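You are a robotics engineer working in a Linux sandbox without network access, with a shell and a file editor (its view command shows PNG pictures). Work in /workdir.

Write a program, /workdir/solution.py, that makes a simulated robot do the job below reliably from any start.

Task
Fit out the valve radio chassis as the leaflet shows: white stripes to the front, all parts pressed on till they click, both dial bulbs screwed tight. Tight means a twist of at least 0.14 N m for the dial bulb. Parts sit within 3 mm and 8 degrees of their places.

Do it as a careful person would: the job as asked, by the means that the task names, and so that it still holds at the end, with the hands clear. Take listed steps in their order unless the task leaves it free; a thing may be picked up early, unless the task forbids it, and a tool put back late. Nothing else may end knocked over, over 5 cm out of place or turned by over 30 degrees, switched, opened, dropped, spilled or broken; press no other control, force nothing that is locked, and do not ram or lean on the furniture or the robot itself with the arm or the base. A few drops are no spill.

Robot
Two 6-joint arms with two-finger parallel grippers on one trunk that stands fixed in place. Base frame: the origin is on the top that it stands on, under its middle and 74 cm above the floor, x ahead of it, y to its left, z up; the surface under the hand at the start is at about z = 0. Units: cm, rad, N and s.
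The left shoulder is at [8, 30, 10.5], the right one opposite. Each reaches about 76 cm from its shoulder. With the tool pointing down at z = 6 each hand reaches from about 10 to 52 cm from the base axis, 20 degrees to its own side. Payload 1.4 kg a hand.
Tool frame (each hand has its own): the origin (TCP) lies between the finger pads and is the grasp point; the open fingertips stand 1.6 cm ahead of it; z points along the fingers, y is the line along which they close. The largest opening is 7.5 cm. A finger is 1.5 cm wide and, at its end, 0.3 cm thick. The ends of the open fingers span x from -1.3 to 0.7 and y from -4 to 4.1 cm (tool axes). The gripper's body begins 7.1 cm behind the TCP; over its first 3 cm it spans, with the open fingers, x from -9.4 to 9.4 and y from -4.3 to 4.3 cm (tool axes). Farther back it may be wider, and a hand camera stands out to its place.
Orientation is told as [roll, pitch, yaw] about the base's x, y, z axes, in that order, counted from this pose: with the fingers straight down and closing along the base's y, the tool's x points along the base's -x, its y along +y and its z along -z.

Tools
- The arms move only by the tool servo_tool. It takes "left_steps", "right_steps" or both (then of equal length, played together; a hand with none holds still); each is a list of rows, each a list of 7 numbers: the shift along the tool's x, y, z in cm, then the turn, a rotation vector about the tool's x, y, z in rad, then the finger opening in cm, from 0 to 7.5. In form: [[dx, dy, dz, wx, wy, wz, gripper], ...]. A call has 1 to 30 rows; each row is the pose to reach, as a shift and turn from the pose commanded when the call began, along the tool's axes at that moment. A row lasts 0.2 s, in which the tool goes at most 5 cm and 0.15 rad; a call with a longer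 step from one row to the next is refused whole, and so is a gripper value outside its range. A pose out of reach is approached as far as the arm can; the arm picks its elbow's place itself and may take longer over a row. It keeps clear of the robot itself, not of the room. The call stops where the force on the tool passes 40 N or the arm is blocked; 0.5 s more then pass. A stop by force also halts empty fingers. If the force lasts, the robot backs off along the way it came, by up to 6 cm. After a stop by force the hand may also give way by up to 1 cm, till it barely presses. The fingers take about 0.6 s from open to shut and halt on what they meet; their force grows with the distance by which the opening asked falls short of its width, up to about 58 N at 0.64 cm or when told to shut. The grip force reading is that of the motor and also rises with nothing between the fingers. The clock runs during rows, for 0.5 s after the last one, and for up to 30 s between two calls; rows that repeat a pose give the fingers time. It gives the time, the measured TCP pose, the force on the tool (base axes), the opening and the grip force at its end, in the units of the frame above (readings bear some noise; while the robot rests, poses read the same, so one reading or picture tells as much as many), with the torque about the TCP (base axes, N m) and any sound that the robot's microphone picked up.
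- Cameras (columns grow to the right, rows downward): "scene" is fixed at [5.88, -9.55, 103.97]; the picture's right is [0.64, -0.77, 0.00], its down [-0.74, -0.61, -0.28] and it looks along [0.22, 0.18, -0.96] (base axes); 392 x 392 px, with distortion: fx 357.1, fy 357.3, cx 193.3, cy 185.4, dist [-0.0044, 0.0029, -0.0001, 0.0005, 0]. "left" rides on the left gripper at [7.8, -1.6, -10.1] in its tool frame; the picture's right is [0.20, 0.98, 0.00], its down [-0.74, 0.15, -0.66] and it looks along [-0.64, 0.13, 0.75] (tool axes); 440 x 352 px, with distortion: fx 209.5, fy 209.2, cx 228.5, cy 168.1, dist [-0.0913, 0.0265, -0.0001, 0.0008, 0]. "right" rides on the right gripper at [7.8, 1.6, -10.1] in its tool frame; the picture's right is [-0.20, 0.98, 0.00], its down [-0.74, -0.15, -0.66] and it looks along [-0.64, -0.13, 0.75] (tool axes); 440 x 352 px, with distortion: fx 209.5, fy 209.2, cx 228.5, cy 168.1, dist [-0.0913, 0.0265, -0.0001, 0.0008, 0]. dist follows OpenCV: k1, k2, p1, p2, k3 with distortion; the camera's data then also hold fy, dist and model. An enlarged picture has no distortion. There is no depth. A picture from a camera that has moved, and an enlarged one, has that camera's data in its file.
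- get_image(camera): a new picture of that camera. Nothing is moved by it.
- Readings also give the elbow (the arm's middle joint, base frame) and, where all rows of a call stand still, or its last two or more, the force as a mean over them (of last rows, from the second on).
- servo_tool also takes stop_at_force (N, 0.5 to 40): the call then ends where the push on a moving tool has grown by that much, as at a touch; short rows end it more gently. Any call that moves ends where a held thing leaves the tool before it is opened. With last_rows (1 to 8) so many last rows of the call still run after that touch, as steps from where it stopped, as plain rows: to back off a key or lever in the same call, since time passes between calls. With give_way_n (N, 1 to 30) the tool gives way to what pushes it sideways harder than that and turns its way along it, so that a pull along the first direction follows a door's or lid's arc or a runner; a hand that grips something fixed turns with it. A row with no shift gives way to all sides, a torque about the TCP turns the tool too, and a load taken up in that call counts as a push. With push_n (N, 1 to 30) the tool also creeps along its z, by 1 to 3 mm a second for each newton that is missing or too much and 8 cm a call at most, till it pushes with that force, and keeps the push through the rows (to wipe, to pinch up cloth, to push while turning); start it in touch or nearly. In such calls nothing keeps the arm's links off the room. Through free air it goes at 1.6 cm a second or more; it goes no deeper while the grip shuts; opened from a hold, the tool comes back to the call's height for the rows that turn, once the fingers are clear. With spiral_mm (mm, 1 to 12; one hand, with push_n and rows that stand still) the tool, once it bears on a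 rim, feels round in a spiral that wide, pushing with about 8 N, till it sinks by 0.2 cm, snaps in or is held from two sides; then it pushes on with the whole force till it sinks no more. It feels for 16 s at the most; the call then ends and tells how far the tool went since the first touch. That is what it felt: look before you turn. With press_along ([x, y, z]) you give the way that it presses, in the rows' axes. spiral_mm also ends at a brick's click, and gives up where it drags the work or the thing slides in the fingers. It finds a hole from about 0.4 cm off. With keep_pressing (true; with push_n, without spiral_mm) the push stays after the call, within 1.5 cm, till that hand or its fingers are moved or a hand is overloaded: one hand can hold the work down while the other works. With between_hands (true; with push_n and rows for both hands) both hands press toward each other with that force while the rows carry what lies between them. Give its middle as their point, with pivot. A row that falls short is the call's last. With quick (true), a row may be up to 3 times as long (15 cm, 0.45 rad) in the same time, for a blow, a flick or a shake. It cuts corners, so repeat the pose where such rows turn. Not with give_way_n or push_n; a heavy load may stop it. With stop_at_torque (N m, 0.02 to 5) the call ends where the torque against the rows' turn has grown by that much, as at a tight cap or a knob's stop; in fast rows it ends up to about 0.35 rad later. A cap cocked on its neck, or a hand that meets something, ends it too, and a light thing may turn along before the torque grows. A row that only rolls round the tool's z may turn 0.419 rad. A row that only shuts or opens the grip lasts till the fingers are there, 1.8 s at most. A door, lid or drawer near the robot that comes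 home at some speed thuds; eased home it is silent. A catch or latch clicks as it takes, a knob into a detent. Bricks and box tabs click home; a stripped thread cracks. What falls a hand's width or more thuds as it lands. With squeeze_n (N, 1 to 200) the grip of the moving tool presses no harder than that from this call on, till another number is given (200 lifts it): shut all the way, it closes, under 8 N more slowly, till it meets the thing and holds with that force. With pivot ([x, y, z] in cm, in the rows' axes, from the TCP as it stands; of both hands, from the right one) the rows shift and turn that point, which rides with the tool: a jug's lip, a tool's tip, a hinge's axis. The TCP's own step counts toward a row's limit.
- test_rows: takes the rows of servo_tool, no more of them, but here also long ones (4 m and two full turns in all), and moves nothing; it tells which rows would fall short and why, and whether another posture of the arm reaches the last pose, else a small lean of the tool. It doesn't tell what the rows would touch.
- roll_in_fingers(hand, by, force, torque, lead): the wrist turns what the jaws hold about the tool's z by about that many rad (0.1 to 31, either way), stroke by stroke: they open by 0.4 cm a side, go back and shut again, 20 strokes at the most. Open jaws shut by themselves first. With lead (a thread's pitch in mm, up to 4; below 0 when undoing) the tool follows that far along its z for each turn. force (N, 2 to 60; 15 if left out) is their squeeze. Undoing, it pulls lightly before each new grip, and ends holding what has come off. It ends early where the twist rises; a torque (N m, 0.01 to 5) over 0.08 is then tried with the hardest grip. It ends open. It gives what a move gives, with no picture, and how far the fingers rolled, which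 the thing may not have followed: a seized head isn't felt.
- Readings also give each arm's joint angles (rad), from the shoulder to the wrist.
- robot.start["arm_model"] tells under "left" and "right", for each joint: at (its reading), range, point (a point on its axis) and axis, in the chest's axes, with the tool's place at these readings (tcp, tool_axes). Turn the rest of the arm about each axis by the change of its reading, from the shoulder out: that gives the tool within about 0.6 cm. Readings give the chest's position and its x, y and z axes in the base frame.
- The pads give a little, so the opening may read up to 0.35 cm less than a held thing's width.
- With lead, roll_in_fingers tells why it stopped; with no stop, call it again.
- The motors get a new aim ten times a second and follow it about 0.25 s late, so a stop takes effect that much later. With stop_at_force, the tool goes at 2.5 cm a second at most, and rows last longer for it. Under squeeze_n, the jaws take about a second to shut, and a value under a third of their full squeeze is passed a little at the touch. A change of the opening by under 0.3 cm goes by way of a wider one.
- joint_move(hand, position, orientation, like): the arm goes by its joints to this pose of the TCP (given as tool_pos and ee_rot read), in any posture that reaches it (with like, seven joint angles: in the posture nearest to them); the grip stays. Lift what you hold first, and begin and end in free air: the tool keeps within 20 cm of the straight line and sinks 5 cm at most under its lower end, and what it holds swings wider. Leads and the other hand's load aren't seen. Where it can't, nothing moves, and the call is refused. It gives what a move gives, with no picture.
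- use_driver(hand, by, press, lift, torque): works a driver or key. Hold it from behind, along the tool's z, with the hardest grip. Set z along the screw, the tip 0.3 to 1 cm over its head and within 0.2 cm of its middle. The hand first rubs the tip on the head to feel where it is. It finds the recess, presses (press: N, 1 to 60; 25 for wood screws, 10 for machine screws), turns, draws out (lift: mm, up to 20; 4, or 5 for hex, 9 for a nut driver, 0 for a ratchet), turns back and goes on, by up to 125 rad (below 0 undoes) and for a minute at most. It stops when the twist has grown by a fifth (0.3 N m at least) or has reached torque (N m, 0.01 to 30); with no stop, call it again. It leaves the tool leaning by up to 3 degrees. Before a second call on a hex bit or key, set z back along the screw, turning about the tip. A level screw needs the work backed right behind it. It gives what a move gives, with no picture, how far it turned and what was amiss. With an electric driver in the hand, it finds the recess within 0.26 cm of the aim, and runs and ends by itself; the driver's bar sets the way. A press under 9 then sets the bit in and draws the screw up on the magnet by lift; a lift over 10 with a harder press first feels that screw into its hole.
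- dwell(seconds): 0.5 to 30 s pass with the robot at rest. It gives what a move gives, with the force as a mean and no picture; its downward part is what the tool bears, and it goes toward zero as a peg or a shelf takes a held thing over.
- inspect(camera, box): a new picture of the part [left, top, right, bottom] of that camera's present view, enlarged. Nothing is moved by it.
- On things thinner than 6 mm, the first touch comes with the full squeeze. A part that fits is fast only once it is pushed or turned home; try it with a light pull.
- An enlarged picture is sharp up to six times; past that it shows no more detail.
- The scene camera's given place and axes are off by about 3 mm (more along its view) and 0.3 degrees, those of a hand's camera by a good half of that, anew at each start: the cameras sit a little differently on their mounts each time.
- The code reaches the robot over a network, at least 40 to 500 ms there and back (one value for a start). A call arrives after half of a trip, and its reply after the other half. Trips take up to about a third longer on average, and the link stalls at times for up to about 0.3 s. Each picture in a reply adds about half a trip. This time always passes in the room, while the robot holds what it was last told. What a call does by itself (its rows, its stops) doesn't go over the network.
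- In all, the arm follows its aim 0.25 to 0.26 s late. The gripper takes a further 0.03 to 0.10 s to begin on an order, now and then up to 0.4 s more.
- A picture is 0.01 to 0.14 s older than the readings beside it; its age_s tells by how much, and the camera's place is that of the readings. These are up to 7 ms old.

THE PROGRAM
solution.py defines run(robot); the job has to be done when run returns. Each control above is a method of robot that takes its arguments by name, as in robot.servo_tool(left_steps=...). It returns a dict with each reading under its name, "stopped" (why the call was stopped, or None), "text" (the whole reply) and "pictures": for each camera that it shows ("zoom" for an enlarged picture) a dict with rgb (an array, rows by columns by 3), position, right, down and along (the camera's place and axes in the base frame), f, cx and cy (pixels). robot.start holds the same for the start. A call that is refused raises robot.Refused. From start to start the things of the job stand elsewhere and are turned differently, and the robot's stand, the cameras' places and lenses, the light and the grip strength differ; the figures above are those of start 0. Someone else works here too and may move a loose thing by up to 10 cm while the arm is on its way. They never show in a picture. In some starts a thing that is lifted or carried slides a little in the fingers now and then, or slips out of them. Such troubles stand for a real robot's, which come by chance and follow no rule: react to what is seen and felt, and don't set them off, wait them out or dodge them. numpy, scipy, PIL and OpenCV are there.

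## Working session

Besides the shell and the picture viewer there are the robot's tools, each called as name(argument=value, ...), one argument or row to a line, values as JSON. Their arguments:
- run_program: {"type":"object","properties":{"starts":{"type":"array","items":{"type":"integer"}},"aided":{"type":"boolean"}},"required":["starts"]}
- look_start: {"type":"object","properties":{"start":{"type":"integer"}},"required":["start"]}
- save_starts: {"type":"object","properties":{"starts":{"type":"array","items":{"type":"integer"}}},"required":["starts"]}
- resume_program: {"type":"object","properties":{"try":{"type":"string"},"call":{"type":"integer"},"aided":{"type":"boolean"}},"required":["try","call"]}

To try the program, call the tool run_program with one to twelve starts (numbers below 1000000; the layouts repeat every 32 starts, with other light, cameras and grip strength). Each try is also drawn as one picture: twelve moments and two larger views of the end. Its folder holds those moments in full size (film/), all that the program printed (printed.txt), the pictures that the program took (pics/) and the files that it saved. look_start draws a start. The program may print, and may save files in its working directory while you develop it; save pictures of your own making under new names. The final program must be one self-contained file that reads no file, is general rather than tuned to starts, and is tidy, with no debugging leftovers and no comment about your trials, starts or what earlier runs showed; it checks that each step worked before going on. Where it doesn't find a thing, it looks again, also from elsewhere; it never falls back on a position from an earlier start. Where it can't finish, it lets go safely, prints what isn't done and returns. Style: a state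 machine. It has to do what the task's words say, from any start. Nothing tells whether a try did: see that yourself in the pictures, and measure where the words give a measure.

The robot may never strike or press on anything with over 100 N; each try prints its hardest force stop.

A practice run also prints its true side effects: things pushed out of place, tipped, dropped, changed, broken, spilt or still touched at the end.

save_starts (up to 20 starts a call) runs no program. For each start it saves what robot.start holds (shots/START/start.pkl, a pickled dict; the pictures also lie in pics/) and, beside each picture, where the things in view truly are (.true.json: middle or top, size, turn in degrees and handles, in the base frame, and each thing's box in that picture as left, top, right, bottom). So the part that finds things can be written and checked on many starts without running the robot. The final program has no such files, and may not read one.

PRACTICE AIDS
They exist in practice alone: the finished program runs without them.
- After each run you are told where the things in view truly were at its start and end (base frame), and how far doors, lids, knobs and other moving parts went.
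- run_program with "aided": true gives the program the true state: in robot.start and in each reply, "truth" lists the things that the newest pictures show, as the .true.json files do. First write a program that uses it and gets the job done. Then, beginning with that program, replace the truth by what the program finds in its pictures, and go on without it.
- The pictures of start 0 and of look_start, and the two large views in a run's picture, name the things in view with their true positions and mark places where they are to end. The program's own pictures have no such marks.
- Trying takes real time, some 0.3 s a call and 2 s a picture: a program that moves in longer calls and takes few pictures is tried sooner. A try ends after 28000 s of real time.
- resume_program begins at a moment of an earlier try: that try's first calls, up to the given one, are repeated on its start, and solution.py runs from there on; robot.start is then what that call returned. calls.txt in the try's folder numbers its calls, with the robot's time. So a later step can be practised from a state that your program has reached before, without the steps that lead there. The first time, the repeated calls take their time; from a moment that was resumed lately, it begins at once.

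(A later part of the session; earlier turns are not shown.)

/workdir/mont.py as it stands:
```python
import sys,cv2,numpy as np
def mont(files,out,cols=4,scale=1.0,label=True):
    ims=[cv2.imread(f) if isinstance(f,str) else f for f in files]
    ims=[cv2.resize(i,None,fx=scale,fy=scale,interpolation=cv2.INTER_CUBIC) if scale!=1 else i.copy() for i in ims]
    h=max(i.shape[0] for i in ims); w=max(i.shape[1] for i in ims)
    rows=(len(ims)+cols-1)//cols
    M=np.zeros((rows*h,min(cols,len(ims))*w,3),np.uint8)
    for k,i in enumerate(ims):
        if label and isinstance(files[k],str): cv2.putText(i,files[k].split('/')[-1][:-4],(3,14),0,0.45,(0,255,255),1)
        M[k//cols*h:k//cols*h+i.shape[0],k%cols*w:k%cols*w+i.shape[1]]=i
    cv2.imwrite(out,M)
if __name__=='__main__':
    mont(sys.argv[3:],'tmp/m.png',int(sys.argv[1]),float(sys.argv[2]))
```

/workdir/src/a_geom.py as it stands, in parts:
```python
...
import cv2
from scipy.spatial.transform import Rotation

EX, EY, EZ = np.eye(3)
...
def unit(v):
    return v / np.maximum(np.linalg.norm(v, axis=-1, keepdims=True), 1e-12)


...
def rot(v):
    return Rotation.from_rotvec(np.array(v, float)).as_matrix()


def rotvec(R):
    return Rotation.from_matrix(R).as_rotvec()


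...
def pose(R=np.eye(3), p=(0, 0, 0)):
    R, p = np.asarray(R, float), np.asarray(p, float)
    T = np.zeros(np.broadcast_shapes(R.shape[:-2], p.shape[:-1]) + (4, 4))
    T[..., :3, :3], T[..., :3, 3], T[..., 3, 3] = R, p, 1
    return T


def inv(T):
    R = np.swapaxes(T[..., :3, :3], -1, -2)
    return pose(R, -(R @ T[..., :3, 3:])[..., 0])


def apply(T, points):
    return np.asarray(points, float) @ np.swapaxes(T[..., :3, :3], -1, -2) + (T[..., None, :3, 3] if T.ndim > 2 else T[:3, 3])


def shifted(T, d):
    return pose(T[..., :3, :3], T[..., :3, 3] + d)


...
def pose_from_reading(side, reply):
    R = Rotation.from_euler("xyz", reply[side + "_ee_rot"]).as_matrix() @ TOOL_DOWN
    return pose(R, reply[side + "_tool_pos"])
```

```bash
cd /workdir; grep -h '^t[01]' runs/006*/printed.txt; head -3 runs/006_start5/printed.txt | cut -c1-300; grep -E '^(dwell|go|j[0-3])' runs/006_start5/printed.txt | cut -d'F' -f1; python3 mont.py 5 0.85 $(ls runs/006_start5/pics/*left.png)
```

```text
t0 1797880471.5532246
t1 1797880629.862778
t0 1797880467.7808666
t1 1797880639.2725923
t0 1797880469.155076
t1 1797880652.2764425
t0 1797880467.7808666
up 1.8 dq [  6.223  12.615 -15.716  13.085  13.246   4.287] dp [ 0.06  0.11 -0.07] F [0.5, 0.8, 0.9] None
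jm 3.6 dq [ 4.29  14.517  6.395 -4.058 -5.859  3.12 ] dp [ 0.22  0.17 -0.62] F [1.7, -0.1, -1.5] None
dwell 5.2 dq [ 3.078 11.665  6.236 -5.042 -5.386  3.762] dp [ 0.2   0.13 -0.52] 
dwell 8.9 dq [ 2.495 10.395  6.826 -6.365 -5.607  3.22 ] dp [ 0.2   0.11 -0.49] 
go 10.4 dq [ 1.037 -8.153 -8.931  7.817  8.215  4.543] dp [-0.05 -0.07  0.46] 
dwell 12.1 dq [ 0.859 -8.484 -8.201  7.429  8.162  4.373] dp [-0.06 -0.07  0.45] 
j0 0.04 13.1 dq [-5.586 -7.185 -8.175  8.207  7.924  1.882] dp [-0.169 -0.243  0.41 ] 
j0 0.045 14.0 dq [-3.403 -6.621 -6.877  7.305  8.22   1.983] dp [-0.143 -0.186  0.36 ] 
j0 0.05 14.9 dq [-4.415 -4.676 -4.249  4.126  6.81   2.824] dp [-0.127 -0.199  0.24 ] 
j0 0.045 15.8 dq [-0.916 -4.557 -4.775  4.632  6.372  1.384] dp [-0.073 -0.106  0.25 ] 
j0 0.04 16.6 dq [ 0.3   -6.354 -2.613  1.402  5.414  0.857] dp [-0.029 -0.073  0.25 ] 
j0 0.03 17.5 dq [ 6.515 -4.548 -3.082  1.929  6.256  1.872] dp [0.062 0.083 0.21 ] 
j0 0.02 18.4 dq [ 3.636 -4.172 -3.794  1.769  4.109  2.028] dp [0.055 0.027 0.22 ] 
j0 0.01 19.3 dq [ 2.932 -2.896 -4.02   1.74   4.145  1.279] dp [ 0.051 -0.001  0.19 ] 
j0 0 20.1 dq [-0.576 -2.638 -3.827  0.909  1.522 -0.128] dp [ 0.03 -0.07  0.18] 
j0 -0.04 21.0 dq [-1.497 -2.67  -3.8    0.98   1.253 -1.011] dp [ 0.011 -0.093  0.18 ] 
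j0 0 21.9 dq [-6.869 -3.443 -1.274 -2.175  2.748  1.601] dp [-0.07 -0.25  0.14] 
j1 0.04 22.8 dq [-3.819 -6.711 -1.072 -1.074  3.568  0.842] dp [-0.055 -0.169  0.223] 
j1 0.045 23.7 dq [-4.202 -8.115 -0.457 -0.88   2.505  0.178] dp [-0.071 -0.156  0.246] 
j1 0.05 24.6 dq [ -4.202 -13.107  -0.069  -1.276   2.505   0.178] dp [-0.076 -0.153  0.379] 
j1 0.045 25.4 dq [-4.202 -8.107 -0.069 -1.276  2.505  0.178] dp [-0.071 -0.156  0.236] 
j1 0.04 26.4 dq [-1.311 -2.489 -2.031  1.462  5.156  0.951] dp [-0.055 -0.109  0.123] 
j1 0.03 27.3 dq [-0.28   5.43  -0.311 -2.137  4.447  2.205] dp [ 0.017 -0.097 -0.143] 
j1 0.02 28.2 dq [-1.717 10.967 -1.552 -1.196  2.866  1.136] dp [ 0.022 -0.127 -0.269] 
j1 0.01 29.1 dq [-2.123 10.507  0.115  0.4    2.732  0.277] dp [-0.05  -0.098 -0.305] 
j1 0 29.9 dq [-3.597 12.722 -0.523  0.344  3.564  0.421] dp [-0.06 -0.16 -0.35] 
j1 -0.04 30.8 dq [-4.444 17.51  -2.896  0.991  2.38  -0.415] dp [-0.006 -0.205 -0.419] 
j1 0 31.7 dq [ -2.737 -10.733  -2.36    0.736   3.89    0.242] dp [-0.07 -0.13  0.37] 
j2 0.04 32.6 dq [ -0.655  -6.24  -12.195   1.438   3.079  -0.372] dp [ 0.18  -0.197  0.502] 
j2 0.045 33.4 dq [ 0.071 -5.535 -7.653  1.145  4.537  2.545] dp [ 0.096 -0.134  0.357] 
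j2 0.05 34.3 dq [-1.157 -4.701 -8.925 -0.971  3.022  2.162] dp [ 0.163 -0.19   0.371] 
j2 0.045 35.2 dq [-2.668 -4.518 -4.515 -0.457  2.64   0.696] dp [ 0.036 -0.164  0.247] 
j2 0.04 36.1 dq [ 0.327 -3.048  0.536 -1.561  5.074  1.633] dp [-0.02  -0.067  0.072] 
j2 0.03 36.9 dq [-0.551 -2.833 10.36  -2.025  2.67   0.809] dp [-0.211  0.064 -0.2  ] 
j2 0.02 37.8 dq [-3.069 -2.679 14.729 -2.346  1.078  0.694] dp [-0.32   0.074 -0.324] 
j2 0.01 38.7 dq [-2.228 -1.007  6.599 -1.615  1.968  0.672] dp [-0.156 -0.017 -0.151] 
j2 0 39.6 dq [-1.094 -0.705  5.779 -0.764  3.416  0.544] dp [-0.15 -0.01 -0.14] 
j2 -0.04 40.5 dq [-0.697  1.257  4.015  1.769  3.574  0.995] dp [-0.152  0.004 -0.16 ] 
j2 0 41.4 dq [-1.201 -1.32  -6.492 -0.03   2.408  1.358] dp [ 0.09 -0.14  0.22] 
j3 0.04 42.3 dq [-0.004 -0.003 -8.331 -3.358  2.532 -0.11 ] dp [ 0.216 -0.185  0.233] 
j3 0.045 43.2 dq [-1.522 -0.113 -7.85  -3.482  2.191  0.965] dp [ 0.189 -0.209  0.222] 
j3 0.05 44.0 dq [ 0.056 -1.124 -1.274 -8.738  1.611  1.173] dp [ 0.193 -0.144  0.08 ] 
j3 0.045 44.9 dq [-0.519 -0.711 -1.697 -3.686  1.468  0.616] dp [ 0.089 -0.099  0.072] 
j3 0.04 45.8 dq [ 0.235 -0.806 -1.597  1.254  1.656  1.347] dp [-0.004 -0.015  0.063] 
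j3 0.03 46.7 dq [ 0.367 -0.31  -2.67   8.903  0.961  1.665] dp [-0.131  0.084  0.063] 
j3 0.02 47.6 dq [-0.416  0.352 -3.169 16.364  2.218  1.069] dp [-0.298  0.133  0.041] 
j3 0.01 48.5 dq [-4.606 -0.294 -2.085 11.806  0.877 -1.039] dp [-0.284 -0.009  0.037] 
j3 0 49.3 dq [-0.132 -1.741 -1.091  7.075  3.688  1.469] dp [-0.16  0.03  0.06] 
j3 -0.04 50.2 dq [ 0.047 -1.525 -0.997  6.732  2.443  0.049] dp [-0.142  0.043  0.048] 
j3 0 51.1 dq [ 0.072 -0.297 -2.47  -0.89   2.199  0.345] dp [ 0.05 -0.07  0.08] 
```

View /workdir/tmp/m.png

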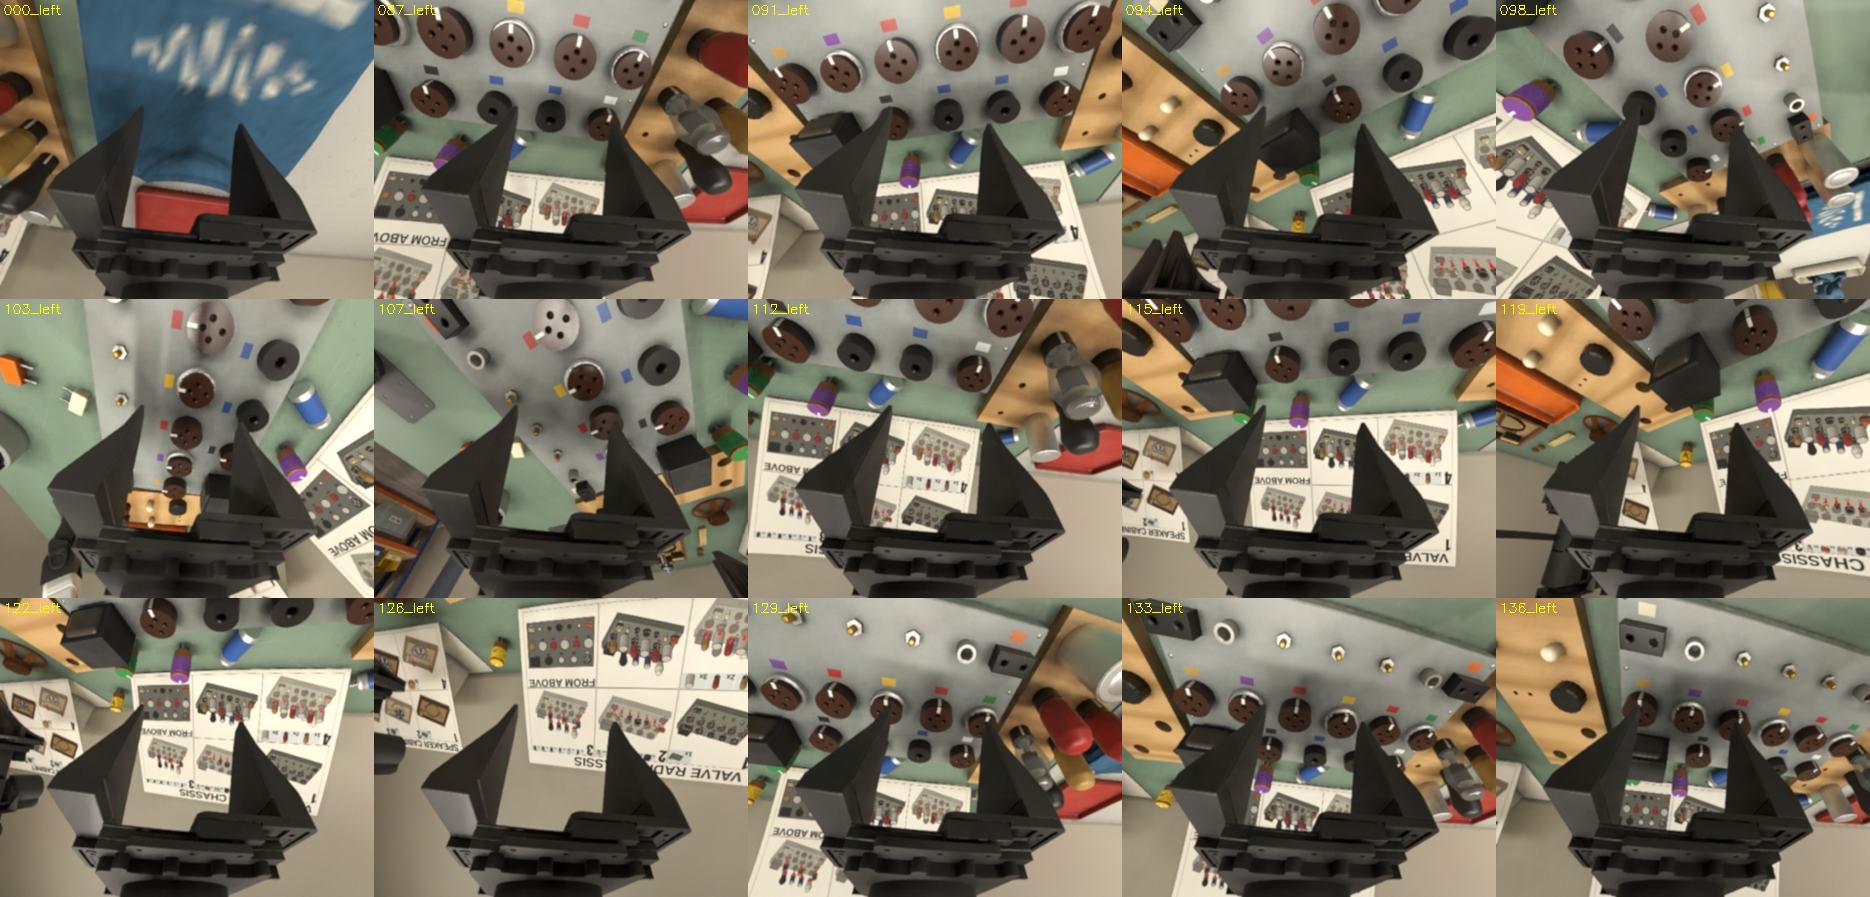

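```bash
cd /workdir; cat > dev.py <<'EOF'
import json,pickle,glob,os,sys,time
exec(open('/workdir/src/a_geom.py').read())
np.set_printoptions(precision=3,suppress=True,linewidth=190)
from mont import mont
def loadpic(path):
    d=json.load(open(path[:-4]+'.json')); d['rgb']=cv2.imread(path)[:,:,::-1].copy(); return d
def campose(p):
    R=np.array([p['right'],p['down'],p['along']]).T; u,_,v=np.linalg.svd(R); return pose(u@v,p['position'])
def proj(p,X,C=None):
    C=campose(p) if C is None else C
    Y=apply(inv(C),X); x=Y[...,:2]/Y[...,2:]
    if 'dist' in p:
        k1,k2,p1,p2,k3=p['dist']; r2=(x*x).sum(-1,keepdims=True); a,b=x[...,:1],x[...,1:]
        x=x*(1+k1*r2+k2*r2*r2)+np.concatenate([2*p1*a*b+p2*(r2+2*a*a),p1*(r2+2*b*b)+2*p2*a*b],-1)
    return x*[p['f'],p.get('fy',p['f'])]+[p['cx'],p['cy']]
def backproj(p,uv,z,C=None):
    C=campose(p) if C is None else C
    uv=np.array(uv,float).reshape(-1,2)
    K=np.array([[p['f'],0,p['cx']],[0,p.get('fy',p['f']),p['cy']],[0,0,1]])
    x=cv2.undistortPoints(uv[:,None],K,np.array(p.get('dist',[0]*5),float))[:,0]
    d=np.c_[x,np.ones(len(x))]@C[:3,:3].T
    return C[:3,3]+d*((z-C[2,3])/d[:,2])[:,None]
EOF
python3 - <<'EOF'
exec(open('/workdir/dev.py').read())
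a=loadpic('runs/003_start5/pics/005_zoom.png'); b=loadpic('runs/003_start5/pics/006_zoom.png')
def m(p,pts,z,off=0):
    for n,uv in pts.items():
        print(n,(backproj(p,[(uv[0]-off)/2-.25,uv[1]/2-.25],z)[0]-[30,12,0]).round(2),end='; ')
    print()
m(a,dict(cBL=(157,226),cFL=(258,778),white=(262,364),blue1=(431,327),blue2=(596,291),green=(283,546),red=(435,514),yel=(587,481),red2=(738,448),orange=(319,732),riv1=(202,386),riv2=(241,594),riv3=(272,758)),4)
m(b,dict(cFR=(1452,647),grey=(1051,302),purple=(1174,472),gold=(1331,438),cream=(1379,628),riv1=(1336,252),riv2=(1390,464),riv3=(1433,632),yel=(857,541)),4,784)
m(a,dict(s1=(243,281),c1=(412,243),c2=(579,208),g=(263,464),r=(417,430),y=(570,397),h1=(236,253),h2=(219,284),h3=(262,274),h4=(244,296),b1=(276,679),b2=(329,667),bulb=(426,647),k1=(557,621),k2=(691,590)),5.3)
m(b,dict(s2=(1034,215),p=(1157,383),gold=(1315,348),b1=(1343,570),b2=(1397,558),bulb=(1243,593),k3=(1107,625)),5.3,784)
m(b,dict(t1=(1147,93),t2=(1312,60),t3=(1343,187),t4=(1177,222)),8.8,784)
EOF
python3 mont.py 3 1.4 runs/006_start5/pics/{088,104,108,130,137,113}_zoom.png
```

```text
cBL [10.21 15.33  4.  ]; cFL [-10.49  15.47   4.  ]; white [ 4.25 12.51  4.  ]; blue1 [4.26 6.19 4.  ]; blue2 [ 4.28 -0.01  4.  ]; green [-2.52 13.03  4.  ]; red [-2.56  7.43  4.  ]; yel [-2.57  1.8   4.  ]; red2 [-2.58 -3.82  4.  ]; orange [-9.37 13.04  4.  ]; riv1 [ 3.92 14.81  4.  ]; riv2 [-3.9  14.84  4.  ]; riv3 [-9.91 14.85  4.  ]; 
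cFR [-10.6  -17.39   4.  ]; grey [ 4.29 -6.65  4.  ]; purple [-2.57 -9.47  4.  ]; gold [ -2.58 -15.1    4.  ]; cream [ -9.42 -15.1    4.  ]; riv1 [  3.88 -16.89   4.  ]; riv2 [ -3.93 -16.88   4.  ]; riv3 [ -9.95 -16.89   4.  ]; yel [-2.56  1.81  4.  ]; 
s1 [ 7.13 12.49  5.3 ]; c1 [7.19 6.2  5.3 ]; c2 [ 7.16 -0.03  5.3 ]; g [ 0.33 13.04  5.3 ]; r [0.35 7.39 5.3 ]; y [0.34 1.76 5.3 ]; h1 [ 8.21 12.54  5.3 ]; h2 [ 7.21 13.36  5.3 ]; h3 [ 7.24 11.76  5.3 ]; h4 [ 6.57 12.55  5.3 ]; b1 [-7.34 14.04  5.3 ]; b2 [-7.33 12.13  5.3 ]; bulb [-7.38  8.63  5.3 ]; k1 [-7.48  3.9   5.3 ]; k2 [-7.44 -0.99  5.3 ]; 
s2 [ 7.17 -6.66  5.3 ]; p [ 0.39 -9.48  5.3 ]; gold [  0.41 -15.12   5.3 ]; b1 [ -7.35 -14.18   5.3 ]; b2 [ -7.35 -16.09   5.3 ]; bulb [ -7.38 -10.66   5.3 ]; k3 [-7.45 -5.89  5.3 ]; 
t1 [  9.63 -11.09   8.8 ]; t2 [  9.55 -16.88   8.8 ]; t3 [  4.95 -16.82   8.8 ]; t4 [  4.97 -11.04   8.8 ]; 
```

View /workdir/tmp/m.png

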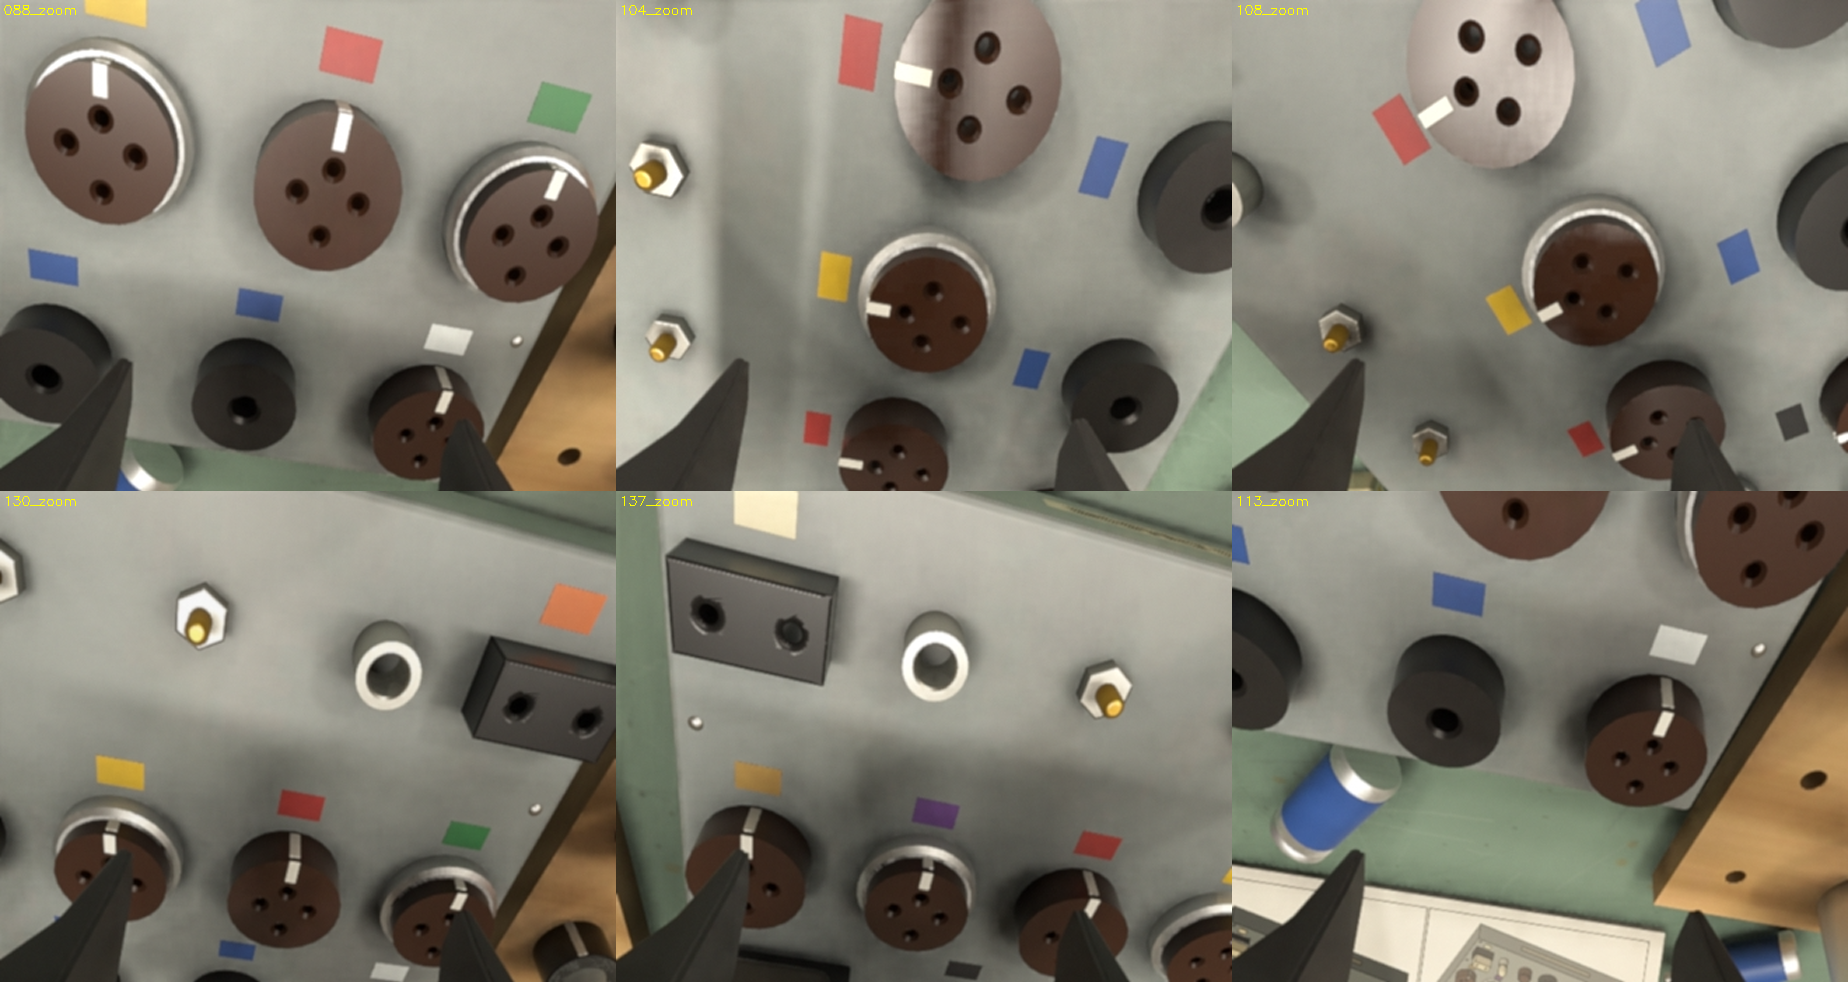

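```bash
cd /workdir; cat > src/b_vision.py <<'EOF'


# ---------------------------------------------------------------- shapes
def tone(colour, against=None):
    """The way in colour space in which a face stands out from its neighbour or from any background."""
    if colour is None:
        return np.zeros(3)
    colour = np.array(colour, float)
    if against is not None:
        step = colour - against
    else:
        step = colour - colour.mean() + 0.3 * (colour.mean() - 115)
    return unit(step) if np.linalg.norm(step) > 12 else np.zeros(3)


def hull_planes(points):
    return np.unique(ConvexHull(points).equations.round(5), axis=0)


class Solids:
    """Convex bodies, each given by its planes: they hide things from a camera and stand in the arm's way."""

    def __init__(self, bodies=()):
        self.bodies = list(bodies)
        self.planes = np.vstack(self.bodies) if self.bodies else np.zeros((0, 4))
        self.starts = np.cumsum([0] + [len(b) for b in self.bodies[:-1]])

    def at(self, T):
        back = inv(T)
        return Solids([b @ back for b in self.bodies])

    def __add__(self, other):
        return Solids(self.bodies + other.bodies)

    def hide(self, eye, points):
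        if not self.bodies or not len(points):
            return np.zeros(len(points), bool)
        rays = points - eye
        height = self.planes[:, :3] @ eye + self.planes[:, 3]
        slope = rays @ self.planes[:, :3].T
        slope[np.abs(slope) < 1e-9] = 1e-9
        t = -height / slope
        enter = np.maximum.reduceat(np.where(slope < 0, t, 0.0), self.starts, axis=1)
        leave = np.minimum.reduceat(np.where(slope > 0, t, 1.0), self.starts, axis=1)
        return ((leave - enter) * np.linalg.norm(rays, axis=1)[:, None] > 0.03).any(1)

    def distance(self, points):
        """For each point a lower bound of its distance from the nearest body."""
        if not self.bodies:
            return np.full(points.shape[:-1], 99.0)
        height = points @ self.planes[:, :3].T + self.planes[:, 3]
        return np.maximum.reduceat(height, self.starts, axis=-1).min(-1)


class Shape:
    """The edges by which a thing is recognised. Each lies between two faces, the first on its left."""

    def __init__(self):
        self.blocks, self.bodies = [], []

    def add(self, a, b, first, second, colours, sharp, weight=1.0):
        both = colours[0] is not None and colours[1] is not None
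        fields = (a, b, first, second, tone(colours[0]), -tone(colours[1]),
                  tone(colours[0], colours[1]) if both else tone(colours[0]) - tone(colours[1]), [float(sharp), weight])
        count = len(np.atleast_2d(a))
        self.blocks.append(np.hstack([np.broadcast_to(f, (count, np.shape(f)[-1])) for f in fields]))

    def patch(self, corners, colour, ground, weight=1.0, sides=None):
        """A flat mark; its corners run anticlockwise as seen from outside."""
        corners = np.array(corners, float)
        normal = unit(np.cross(corners[1] - corners[0], corners[2] - corners[1]))
        sides = slice(None) if sides is None else list(sides)
        self.add(corners[sides], np.roll(corners, -1, 0)[sides], normal, normal, (colour, ground), True, weight)

    def label(self, x, y, z, length, width, colour, ground, weight=1.0):
        self.patch([(x + i * length / 2, y + j * width / 2, z) for i, j in ((-1, -1), (1, -1), (1, 1), (-1, 1))],
                   colour, ground, weight)

    def disc(self, x, y, z, radius, colour, ground, weight=1.0):
        a = np.arange(16) * np.pi / 8
        radius = radius * 1.013
        self.patch(np.stack([x + radius * np.cos(a), y + radius * np.sin(a), z + 0 * a], 1), colour, ground, weight)

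    def lathe(self, x, y, profile, weight=1.0, sides=32, solid=True):
        """A round body. Profile rows, from below: radius, height, colour from there on, and whether it is a rim."""
        a = np.arange(sides) * 2 * np.pi / sides
        out = np.stack([np.cos(a), np.sin(a), 0 * a], 1)
        facing = unit(out + np.roll(out, -1, 0))
        rings = [np.array([x, y, z]) + r * out for r, z, _, _ in profile]
        normals = [-EZ + 0 * out]
        for (r0, z0, _, _), (r1, z1, _, _) in zip(profile, profile[1:]):
            normals.append(unit((z1 - z0) * facing + (r0 - r1) * EZ))
        normals.append(EZ + 0 * out)
        for k, (r, z, colour, rim) in enumerate(profile):
            if rim is not None and r > 0:
                self.add(rings[k], np.roll(rings[k], -1, 0), normals[k + 1], normals[k],
                         (colour, profile[max(k - 1, 0)][2]), rim, weight)
            if k + 1 < len(profile) and profile[k + 1][1] > z + 1e-3:
                self.add(rings[k], rings[k + 1], np.roll(normals[k + 1], 1, 0), normals[k + 1], (colour, colour), False, weight)
                if solid:
                    corners = [np.array([x, y, h]) + max(s - 0.03, 0.01) * out[::sides // 8]
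                               for s, h in ((r, z), profile[k + 1][:2])]
                    self.bodies.append(hull_planes(np.vstack(corners)))

    def box(self, low, high, colour, weight=1.0, foot=True):
        ends = np.array([low, high], float)
        for axis in range(3):
            i, j = (axis + 1) % 3, (axis + 2) % 3
            for u, v in ((0, 0), (0, 1), (1, 0), (1, 1)):
                a, b = ends.copy()
                a[i] = b[i] = ends[u, i]
                a[j] = b[j] = ends[v, j]
                faces = [(2 * u - 1) * np.eye(3)[i], (2 * v - 1) * np.eye(3)[j]]
                if foot or b[2] > low[2]:
                    self.add(a, b, *faces[::-1 if u == v else 1], (colour, colour), True, weight)
        self.bodies.append(box_planes(ends[0] + 0.02, ends[1] - 0.02))

    def done(self):
        self.edges, self.solids = np.vstack(self.blocks), Solids(self.bodies)
        return self

    def outline(self, view, T, blockers, count):
        """About so many visible points on the edges: edge numbers, places along them, tones and weights."""
        eye = apply(inv(T), view.camera[:3, 3])
        e = self.edges
        towards = unit(eye - e[:, 0:3])
        first, second = (towards * e[:, 6:9]).sum(1), (towards * e[:, 9:12]).sum(1)
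        crease = (first > 0.08) & (second > 0.08) & (e[:, 21] > 0)
        index = np.flatnonzero(crease | (first * second < 0))
        (a, depth_a), (b, depth_b) = view.project(apply(T, e[index, 0:3])), view.project(apply(T, e[index, 3:6]))
        near = (np.minimum(depth_a, depth_b) > 1.5) & (np.maximum(a, b) > 0).all(1) & (np.minimum(a, b) < view.size).all(1)
        index, length = index[near], np.minimum(np.linalg.norm(a - b, axis=1), 400)[near]
        length = length * np.minimum(e[index, 22], 1.0)
        reach = np.cumsum(length)
        marks = np.arange(0.5, reach[-1], max(reach[-1] / count, 1.5)) if len(reach) else np.zeros(0)
        slot = np.searchsorted(reach, marks)
        index, along = index[slot], 1 - (reach[slot] - marks) / length[slot]
        local = self.points(index, along)[0]
        points = apply(T, local)
        pixels, depth = view.project(points)
        seen = (depth > 1.5) & (pixels > 4).all(1) & (pixels < view.size - 5).all(1)
        seen[seen] = ~self.solids.hide(eye, local[seen])
        seen[seen] = ~(view.blockers + blockers).hide(view.camera[:3, 3], points[seen])
        index, along = index[seen], along[seen]
        tones = np.where(crease[index, None], e[index, 18:21], np.where(first[index, None] > 0, e[index, 12:15], e[index, 15:18]))
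        return index, along, tones, np.maximum(e[index, 22], 1.0)

    def points(self, index, along):
        a, b = self.edges[index, 0:3], self.edges[index, 3:6]
        return a + along[:, None] * (b - a), unit(b - a)


def box_planes(low, high):
    return np.vstack([np.c_[np.eye(3), -np.array(high, float)], np.c_[-np.eye(3), np.array(low, float)]])


# ---------------------------------------------------------------- pictures
def sample(image, pixels):
    pixels = np.asarray(pixels, np.float32)
    return cv2.remap(image, pixels[..., 0], pixels[..., 1], cv2.INTER_LINEAR, borderMode=cv2.BORDER_REPLICATE)


class View:
    """A picture with its lens, the place of its camera and what is known to block its sight."""

    def __init__(self, picture, camera=None, blockers=Solids()):
        self.rgb = np.asarray(picture["rgb"], np.uint8)
        self.size = np.array(self.rgb.shape[1::-1])
        self.focal = np.array([picture["f"], picture.get("fy", picture["f"])])
        self.centre = np.array([picture["cx"], picture["cy"]])
        self.dist = np.array(picture.get("dist", np.zeros(5)), float)
        if camera is None:
            u, _, v = np.linalg.svd(np.array([picture["right"], picture["down"], picture["along"]]).T)
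            camera = pose(u @ v, picture["position"])
        self.camera, self.blockers = camera, blockers
        self.slopes = self.maps = None

    def project(self, points):
        local = (points - self.camera[:3, 3]) @ self.camera[:3, :3]
        flat = local[..., :2] / np.maximum(local[..., 2:], 0.1)
        if self.dist.any():
            k1, k2, p1, p2, k3 = self.dist
            x, y = flat[..., :1], flat[..., 1:]
            r2 = np.minimum(x * x + y * y, 3.0)
            flat = flat * (1 + r2 * (k1 + r2 * (k2 + r2 * k3))) + np.concatenate(
                [2 * p1 * x * y + p2 * (r2 + 2 * x * x), p1 * (r2 + 2 * y * y) + 2 * p2 * x * y], -1)
        return flat * self.focal + self.centre, local[..., 2]

    def rays(self, pixels):
        flat = (np.array(pixels, float).reshape(-1, 2) - self.centre) / self.focal
        if self.dist.any():
            flat = cv2.undistortPoints(flat[:, None], np.eye(3), self.dist)[:, 0]
        return unit(np.c_[flat, np.ones(len(flat))]) @ self.camera[:3, :3].T

    def on_level(self, pixels, z):
        rays, eye = self.rays(pixels), self.camera[:3, 3]
        return eye + rays * ((z - eye[2]) / np.minimum(rays[:, 2], -0.02))[:, None]

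    def gradients(self):
        if self.slopes is None:
            smooth = cv2.GaussianBlur(self.rgb.astype(np.float32), (0, 0), 0.7)
            self.slopes = [cv2.Sobel(smooth, cv2.CV_32F, i, 1 - i, scale=1 / 8) for i in (1, 0)]
        return self.slopes

    def edge_maps(self):
        """How much each pixel looks like an edge, for eight directions."""
        if self.maps is None:
            gx, gy = self.gradients()
            xx, yy, xy = (gx * gx).sum(2), (gy * gy).sum(2), (gx * gy).sum(2)
            a = np.arange(8, dtype=np.float32)[:, None, None] * np.float32(np.pi / 8)
            c, s = np.cos(a), np.sin(a)
            strength = np.sqrt(np.maximum(c * c * xx + 2 * c * s * xy + s * s * yy, 0))
            strength = np.maximum(strength - 1.5 * np.roll(strength, 4, 0) - 1.0, 0)
            self.maps = strength / (strength + 6)
        return self.maps

    def normals(self, points, tangents):
        """Pixels of edge points and the directions across the edges, towards their first faces."""
        pixels = self.project(points)[0]
        along = unit(self.project(points + 0.01 * tangents)[0] - pixels)
        return pixels, np.stack([along[:, 1], -along[:, 0]], 1)

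    def nearest_edges(self, pixels, normals, tones, reach):
        """How far across each point the likeliest edge lies, and how clear it is (0 to 1)."""
        steps = np.arange(-int(reach) - 1, int(reach) + 2)
        where = pixels[:, None] + steps[None, :, None] * normals[:, None]
        gx, gy = (sample(g, where) for g in self.gradients())
        nx, ny = normals[:, None, :1], normals[:, None, 1:]
        across, lengthwise = gx * nx + gy * ny, gx * ny - gy * nx
        size = np.linalg.norm(across, axis=2)
        toned = np.linalg.norm(tones, axis=1)[:, None] > 0.1
        strength = np.where(toned, 0.3 * size + 0.7 * (across * unit(tones)[:, None]).sum(2), size)
        clear = np.maximum(strength - 0.8 * np.linalg.norm(lengthwise, axis=2) - 0.7, 0)
        clear = (clear / (clear + 5))[:, 1:-1]
        before, here, after = strength[:, :-2], strength[:, 1:-1], strength[:, 2:]
        clear = clear * ((here >= before) & (here > after))
        best = np.argmax(clear * np.exp(-0.5 * (steps[1:-1] / (0.9 * reach)) ** 2), axis=1)
        pick = (np.arange(len(best)), best)
        bulge = np.maximum(2 * here[pick] - before[pick] - after[pick], 1e-6)
        return steps[1:-1][best] + np.clip((after[pick] - before[pick]) / (2 * bulge), -0.5, 0.5), clear[pick]


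# ---------------------------------------------------------------- fitting shapes to pictures
def nudged(T, step):
    return pose(rot(step[3:]) @ T[:3, :3], T[:3, 3] + step[:3])


def difference(T, T0):
    return np.r_[T[:3, 3] - T0[:3, 3], rotvec(T[:3, :3] @ T0[:3, :3].T)]


def spread(shift, turn, axes=np.eye(3)):
    """The covariance of a pose whose shifts and turns along these axes have these standard deviations."""
    basis = np.kron(np.eye(2), axes)
    return basis @ np.diag(np.r_[np.ones(3) * shift, np.ones(3) * turn] ** 2) @ basis.T


def lever(arm):
    """How a pose error about one point reads at a point so far away."""
    L = np.eye(6)
    L[:3, 3:] = np.cross(arm, np.eye(3))
    return L


class Fit:
    def __init__(self, T, information=np.zeros((6, 6)), score=0.0, count=0, surprise=0.0):
        self.T, self.information, self.score, self.count, self.surprise = T, information, score, count, surprise


def fit_shape(shape, T, views, prior, reaches=(8, 5, 3, 2), blockers=Solids(), mean=None, count=500):
    """Draws a shape's edges onto those of the pictures. The score tells what share of them was found."""
    mean = T if mean is None else mean
    stiffness = np.linalg.inv(prior)
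    for reach in reaches:
        found, total, seen = [], 0.0, 0
        for view in views:
            index, along, tones, weights = shape.outline(view, T, blockers, count)
            if len(index):
                local, tangents = shape.points(index, along)
                pixels, normals = view.normals(apply(T, local), tangents @ T[:3, :3].T)
                offsets, clear = view.nearest_edges(pixels, normals, tones, reach)
                found.append((view, local, pixels + offsets[:, None] * normals, normals, clear * weights))
                total, seen = total + weights.sum(), seen + len(index)
        if seen < 12:
            return Fit(T)
        for width in (max(0.6 * reach, 0.8), max(0.35 * reach, 0.6), max(0.2 * reach, 0.5)):
            information, pull, score = np.zeros((6, 6)), np.zeros(6), 0.0
            for view, local, targets, normals, weights in found:
                points = apply(T, local)
                pixels = view.project(points)[0]
                slope = ((view.project(points + 0.001 * np.eye(3)[:, None])[0] - pixels) * normals).sum(2).T * 1000
                rows = np.hstack([slope, np.cross(points - T[:3, 3], slope)])
                gaps = ((targets - pixels) * normals).sum(1)
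                trust = weights / (1 + (gaps / width) ** 2) ** 2 / (6 * width ** 2)
                information += rows.T @ (rows * trust[:, None])
                pull += rows.T @ (trust * gaps)
                score += (weights * np.exp(-0.5 * (gaps / 0.9) ** 2)).sum()
            T = nudged(T, np.linalg.solve(information + stiffness, pull - stiffness @ difference(T, mean)))
    off = difference(T, mean)
    return Fit(T, information, score / total, seen, float(np.sqrt(off @ stiffness @ off)))


def best_shifts(shape, T, view, reach, blockers=Solids(), count=300, keep=1):
    """The shifts in the picture, up to so many pixels, at which the shape's outline meets the most edges."""
    index, along, _, weights = shape.outline(view, T, blockers, count)
    if len(index) < 12:
        return []
    local, tangents = shape.points(index, along)
    pixels, normals = view.normals(apply(T, local), tangents @ T[:3, :3].T)
    direction = np.rint(np.arctan2(normals[:, 1], normals[:, 0]) * 8 / np.pi).astype(int) % 8
    maps, reach = view.edge_maps(), int(reach)
    total = np.zeros((2 * reach + 1, 2 * reach + 1), np.float32)
    for d, (x, y), weight in zip(direction, np.rint(pixels).astype(int), weights):
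        x0, y0 = max(x - reach, 0), max(y - reach, 0)
        window = maps[d, y0:y + reach + 1, x0:x + reach + 1]
        top, left = y0 - y + reach, x0 - x + reach
        total[top:top + window.shape[0], left:left + window.shape[1]] += weight * window
    total = cv2.GaussianBlur(total / np.float32(weights.sum()), (0, 0), 1.0)
    ys, xs = np.nonzero(total >= cv2.dilate(total, np.ones((7, 7))))
    order = np.argsort(-total[ys, xs])[:keep]
    middle = pixels.mean(0)
    return [(float(total[y, x]), middle, middle + (x - reach, y - reach)) for y, x in zip(ys[order], xs[order])]


def search_shape(shape, guesses, view, prior, reach, blockers=Solids(), mean=None, level=None, tries=3, count=500):
    """Fits a shape from the best of many guesses, each slid over the picture (on a level, if one is given)."""
    starts = []
    eye = view.camera[:3, 3]
    for T in guesses:
        for value, old, new in best_shifts(shape, T, view, reach, blockers, keep=2):
            if level is None:
                a, b = view.rays([old, new])
                turn = rot(np.cross(a, b))
                starts.append((value, pose(turn, eye - turn @ eye) @ T))
            else:
                a, b = view.on_level([old, new], level)
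                starts.append((value, shifted(T, b - a)))
    starts.sort(key=lambda s: -s[0])
    fits = [fit_shape(shape, T, [view], prior, (6, 4, 3, 2), blockers, mean, count) for _, T in starts[:tries]]
    return max(fits, key=lambda f: f.score, default=Fit(guesses[0]))
EOF
sed -i 's/^from scipy.spatial.transform import Rotation/from scipy.spatial import ConvexHull\nfrom scipy.spatial.transform import Rotation/' src/a_geom.py
cat >> dev.py <<'EOF'
exec(open('/workdir/src/b_vision.py').read())
def overlay(view,items,scale=2,blockers=Solids(),count=900):
    im=cv2.resize(view.rgb[:,:,::-1],None,fx=scale,fy=scale,interpolation=cv2.INTER_CUBIC)
    for shape,T in items:
        i,a,t,w=shape.outline(view,T,blockers,count)
        if not len(i): continue
        l,tg=shape.points(i,a); px,n=view.normals(apply(T,l),tg@T[:3,:3].T)
        o,c=view.nearest_edges(px,n,t,2)
        for p,oo,cc in zip(px,o,c):
            good=cc>0.15 and abs(oo)<1
            cv2.circle(im,tuple(np.rint(((p+.5)*scale-.5)*16).astype(int)),10,(0,255,0) if good else (0,0,255),-1,cv2.LINE_AA,4)
    return im
def log_pics(run):
    start,log=pickle.load(open(run+'/log.pkl','rb')); last=start; out=[]
    for k,(name,kw,r,cmd) in enumerate(log):
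        if 'clock' in r: last=r
        for c,p in r['pictures'].items(): out.append(dict(k=k,cam=kw.get('camera'),zoom=c=='zoom',pic=p,read=last,reply=r))
    return out
EOF
cat > exp/chassis_model.py <<'EOF'
P0=dict(top=4.0,hx=10.5,hy=16.5,bx=7.2,mx=0.4,fx=-7.3,lbx=4.35,lmx=-2.45,lfx=-9.3,ll=1.0,lw=1.4,y1=13.5,y2=7.2,y3=1.0,y4=-5.6,pitch=5.6,by=14.0,uy=9.6,ky=4.9,
 sr=1.95,sh=5.5,cr=1.7,ch=5.5,ringr=2.0,ringh=4.6,capr=1.7,caph=5.5,caphole=0.45,hole=0.27,h1=1.05,h2=0.8,h2x=0.0,h3=0.6,stw=0.4,st0=1.0,
 blx=1.1,bly=1.9,blh=5.5,bp=0.95,bhole=0.35,ur=0.85,ui=0.55,uh=5.5,kr=0.25,kh=5.8,tx0=5.0,tx1=9.6,ty0=-15.8,ty1=-10.0,th=8.8)
PLATE,BAKELITE,CHARCOAL,WHITE,BLACK=(135,138,130),(70,45,36),(48,46,42),(235,232,222),(14,12,10)
def chassis(P):
    globals().update(P)
    s=Shape()
    s.box((-hx,-hy,0),(hx,hy,top),None,0.25,foot=False)
    s.box((tx0,ty0,top),(tx1,ty1,th),CHARCOAL,0.5,foot=False)
    L=[(lbx,y1,(200,200,195)),(lbx,y2,(62,85,135)),(lbx,y3,(62,85,135)),(lbx,y4,(70,70,66)),(lfx,by,(205,115,70)),(lfx,-by,(220,205,160))]
    L+=[(lmx,pitch*(2.5-k),c) for k,c in enumerate([(70,130,80),(180,70,62),(200,160,55),(180,70,62),(115,75,135),(175,135,70)])]
    for x,y,c in L: s.label(x,y,top,ll,lw,c,PLATE,1.5)
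    for x,y,coil in [(bx,y1,0),(bx,y4,0)]+[(mx,pitch*(2.5-k),k%2==0) for k in range(6)]:
        r,h=(cr,ch) if coil else (sr,sh)
        if coil: s.lathe(x,y,[(ringr,top,None,None),(ringr,ringh,None,None)],0.5)
        s.lathe(x,y,[(r,ringh if coil else top,BAKELITE,False),(r,h,BAKELITE,False)])
        for dx,dy in ((h1,0),(h2x,h2),(h2x,-h2),(-h3,0)): s.disc(x+dx,y+dy,h,hole,BLACK,BAKELITE,0.5)
        s.patch([(x-r,y-stw/2,h),(x-st0,y-stw/2,h),(x-st0,y+stw/2,h),(x-r,y+stw/2,h)],WHITE,BAKELITE,1.0,sides=(0,1,2))
    for y in (y2,y3):
        s.lathe(bx,y,[(capr,top,CHARCOAL,False),(capr,caph,CHARCOAL,False)]); s.disc(bx,y,caph,caphole,BLACK,CHARCOAL,0.5)
    for g in (1,-1):
        s.box((fx-blx,g*by-bly,top),(fx+blx,g*by+bly,blh),CHARCOAL)
        for d in (1,-1): s.disc(fx,g*by+d*bp,blh,bhole,BLACK,CHARCOAL,0.5)
        s.lathe(fx,g*uy,[(ur,top,None,None),(ur,uh,None,True)]); s.disc(fx,g*uy,uh,ui,None,None)
    for y in (-ky,0,ky): s.lathe(fx,y,[(kr,top+.5,(190,150,50),None),(kr,kh,(190,150,50),False)],sides=16)
    return s.done()
def finger_bodies(w,pad=0.15):
    B=[]
    for g in (1,-1):
        pts=[(x,g*(w/2+y),z) for x,y,z in [(0.7+pad,-pad,1.6+pad),(-1.3-pad,-pad,1.6+pad),(0.7+pad,0.4+pad,1.6+pad),(-1.3-pad,0.4+pad,1.6+pad),(0.9,-pad,-5.5),(0.9,3.0,-5.5),(-9,-pad,-5.5),(-9,3.0,-5.5)]]
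        B.append(hull_planes(np.array(pts)))
    B.append(box_planes((-9.5,-6,-16),(1.0,6,-5.2)))
    return Solids(B)
EOF
cat > exp/t1.py <<'EOF'
exec(open('/workdir/dev.py').read()); exec(open('/workdir/exp/chassis_model.py').read())
S=chassis(P0); print(len(S.edges),len(S.solids.planes))
data=[]; ims=[]
for run,c in (('runs/006_start5',(30,12,0)),('runs/006_start9',(30,12,0)),('runs/006_start22',(25,12,0))):
    T0=pose(p=c); prev=None
    for d in log_pics(run):
        tool=pose_from_reading('left',d['read'])
        v=View(d['pic'],None,finger_bodies(7.5).at(tool)); eye=v.camera[:3,3]
        prior=lever(T0[:3,3]-eye)@spread(1.5,0.07)@lever(T0[:3,3]-eye).T
        t=time.time()
        if not d['zoom']:
            G=[]
            for a in (-.07,-.035,0,.035,.07):
                for z in (-1,0,1):
                    Rr=rot(v.camera[:3,2]*a); G.append(shifted(pose(Rr,eye-Rr@eye)@T0,[0,0,z]))
            f=search_shape(S,G,v,prior,30,mean=T0); prev=f
            print(run[-2:],d['k'],round(f.score,2),f.count,difference(f.T,T0),round(time.time()-t,2))
        else: f=fit_shape(S,prev.T,[v],prior,mean=T0)
        if run[-2:]=='t5' and d['k']//3%4==1: ims.append(overlay(v,[(S,f.T)],1.4))
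        data.append((run,d,f.T,f.score,T0))
pickle.dump(data,open('tmp/ba0.pkl','wb'))
mont(ims[:6],'tmp/m.png',3)
EOF
python3 exp/t1.py
```

```text
2032 204
t5 73 0.6 446 [-0.018 -0.496  0.285 -0.024 -0.001 -0.012] 0.27
t5 76 0.56 431 [-0.221 -0.679  0.225 -0.021  0.011 -0.018] 0.24
t5 79 0.49 404 [-0.127 -0.727 -0.057 -0.03  -0.007 -0.018] 0.29
t5 82 0.53 418 [ 0.286 -0.529  0.156 -0.021 -0.018 -0.013] 0.26
t5 86 0.57 343 [-0.293 -0.608  0.182 -0.018 -0.006 -0.014] 0.21
t5 89 0.48 352 [-0.276 -0.583  0.116 -0.017 -0.009 -0.017] 0.22
t5 93 0.59 440 [ 0.282 -0.316  0.274 -0.019 -0.017 -0.021] 0.24
t5 96 0.54 425 [ 0.124 -0.756  0.293 -0.016 -0.003 -0.016] 0.23
t5 99 0.42 383 [ 0.058 -0.852  0.287 -0.004  0.008 -0.013] 0.22
t5 102 0.5 391 [ 0.36  -0.598  0.479  0.001 -0.008  0.002] 0.23
t5 105 0.0 0 [-0.546 -1.87  -1.119 -0.067  0.019  0.011] 0.02
t5 108 0.51 402 [ 0.058 -0.707  0.336 -0.027 -0.009 -0.014] 0.26
t5 111 0.46 385 [-0.02  -0.923  0.161 -0.022 -0.    -0.015] 0.22
t5 114 0.47 384 [ 0.023 -0.933 -0.01  -0.024 -0.001 -0.014] 0.24
t9 73 0.6 436 [-0.338  0.626  0.23   0.016  0.042 -0.002] 0.28
t9 76 0.59 427 [-0.286  0.817  0.472  0.026  0.037 -0.009] 0.25
t9 79 0.5 423 [ 0.163  0.95   0.625  0.022  0.01  -0.009] 0.23
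t9 82 0.57 381 [-0.206  0.779  0.045  0.028  0.024 -0.003] 0.22
t9 86 0.57 357 [ 0.159  0.901  0.148  0.026  0.011 -0.007] 0.22
t9 89 0.49 353 [ 0.256  0.976  0.027  0.037  0.012 -0.006] 0.23
t9 93 0.62 430 [-0.295  0.731 -0.172  0.016  0.032 -0.002] 0.27
t9 96 0.57 431 [-0.102  0.821  0.091  0.026  0.022 -0.001] 0.23
t9 99 0.36 365 [ 0.417  0.991 -0.107  0.024 -0.025 -0.006] 0.21
t9 102 0.48 354 [ 0.166  0.99  -0.439  0.031 -0.015  0.008] 0.21
t9 105 0.0 0 [-0.548 -1.87  -1.125 -0.067  0.019  0.011] 0.02
t9 108 0.53 392 [-0.236  0.82  -0.22   0.022  0.032 -0.002] 0.24
t9 111 0.5 372 [ 0.02   0.981  0.128  0.034  0.025 -0.006] 0.23
t9 114 0.55 395 [ 0.227  1.112  0.462  0.037  0.019 -0.004] 0.23
22 73 0.6 444 [-0.127  0.783 -0.134  0.028  0.003 -0.032] 0.27
22 76 0.56 418 [ 0.179  0.651  0.18   0.027 -0.    -0.04 ] 0.26
22 79 0.53 413 [ 0.559  0.673  0.508  0.038 -0.003 -0.038] 0.22
22 82 0.57 403 [ 0.159  0.837 -0.044  0.031  0.007 -0.032] 0.22
22 86 0.56 317 [ 0.249  0.587  0.108  0.03  -0.015 -0.039] 0.21
22 89 0.5 368 [ 0.191  0.588  0.128  0.032 -0.006 -0.041] 0.21
22 93 0.69 408 [-0.281  0.895  0.388  0.029  0.08  -0.024] 0.2
22 96 0.49 402 [ 0.511  0.743  0.076  0.039 -0.014 -0.029] 0.2
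22 99 0.38 158 [ 0.869  0.403 -0.014  0.038 -0.02  -0.017] 0.16
22 102 0.35 68 [ 0.3    0.885 -0.274  0.012 -0.01   0.006] 0.13
22 105 0.0 0 [-0.541 -1.925 -1.026 -0.067  0.019  0.011] 0.02
22 108 0.58 409 [-0.003  0.607 -0.239  0.026  0.014 -0.03 ] 0.2
22 111 0.59 400 [ 0.523  0.522  0.162  0.032 -0.    -0.035] 0.2
22 114 0.61 394 [ 0.864  0.514  0.437  0.03  -0.007 -0.033] 0.22
```

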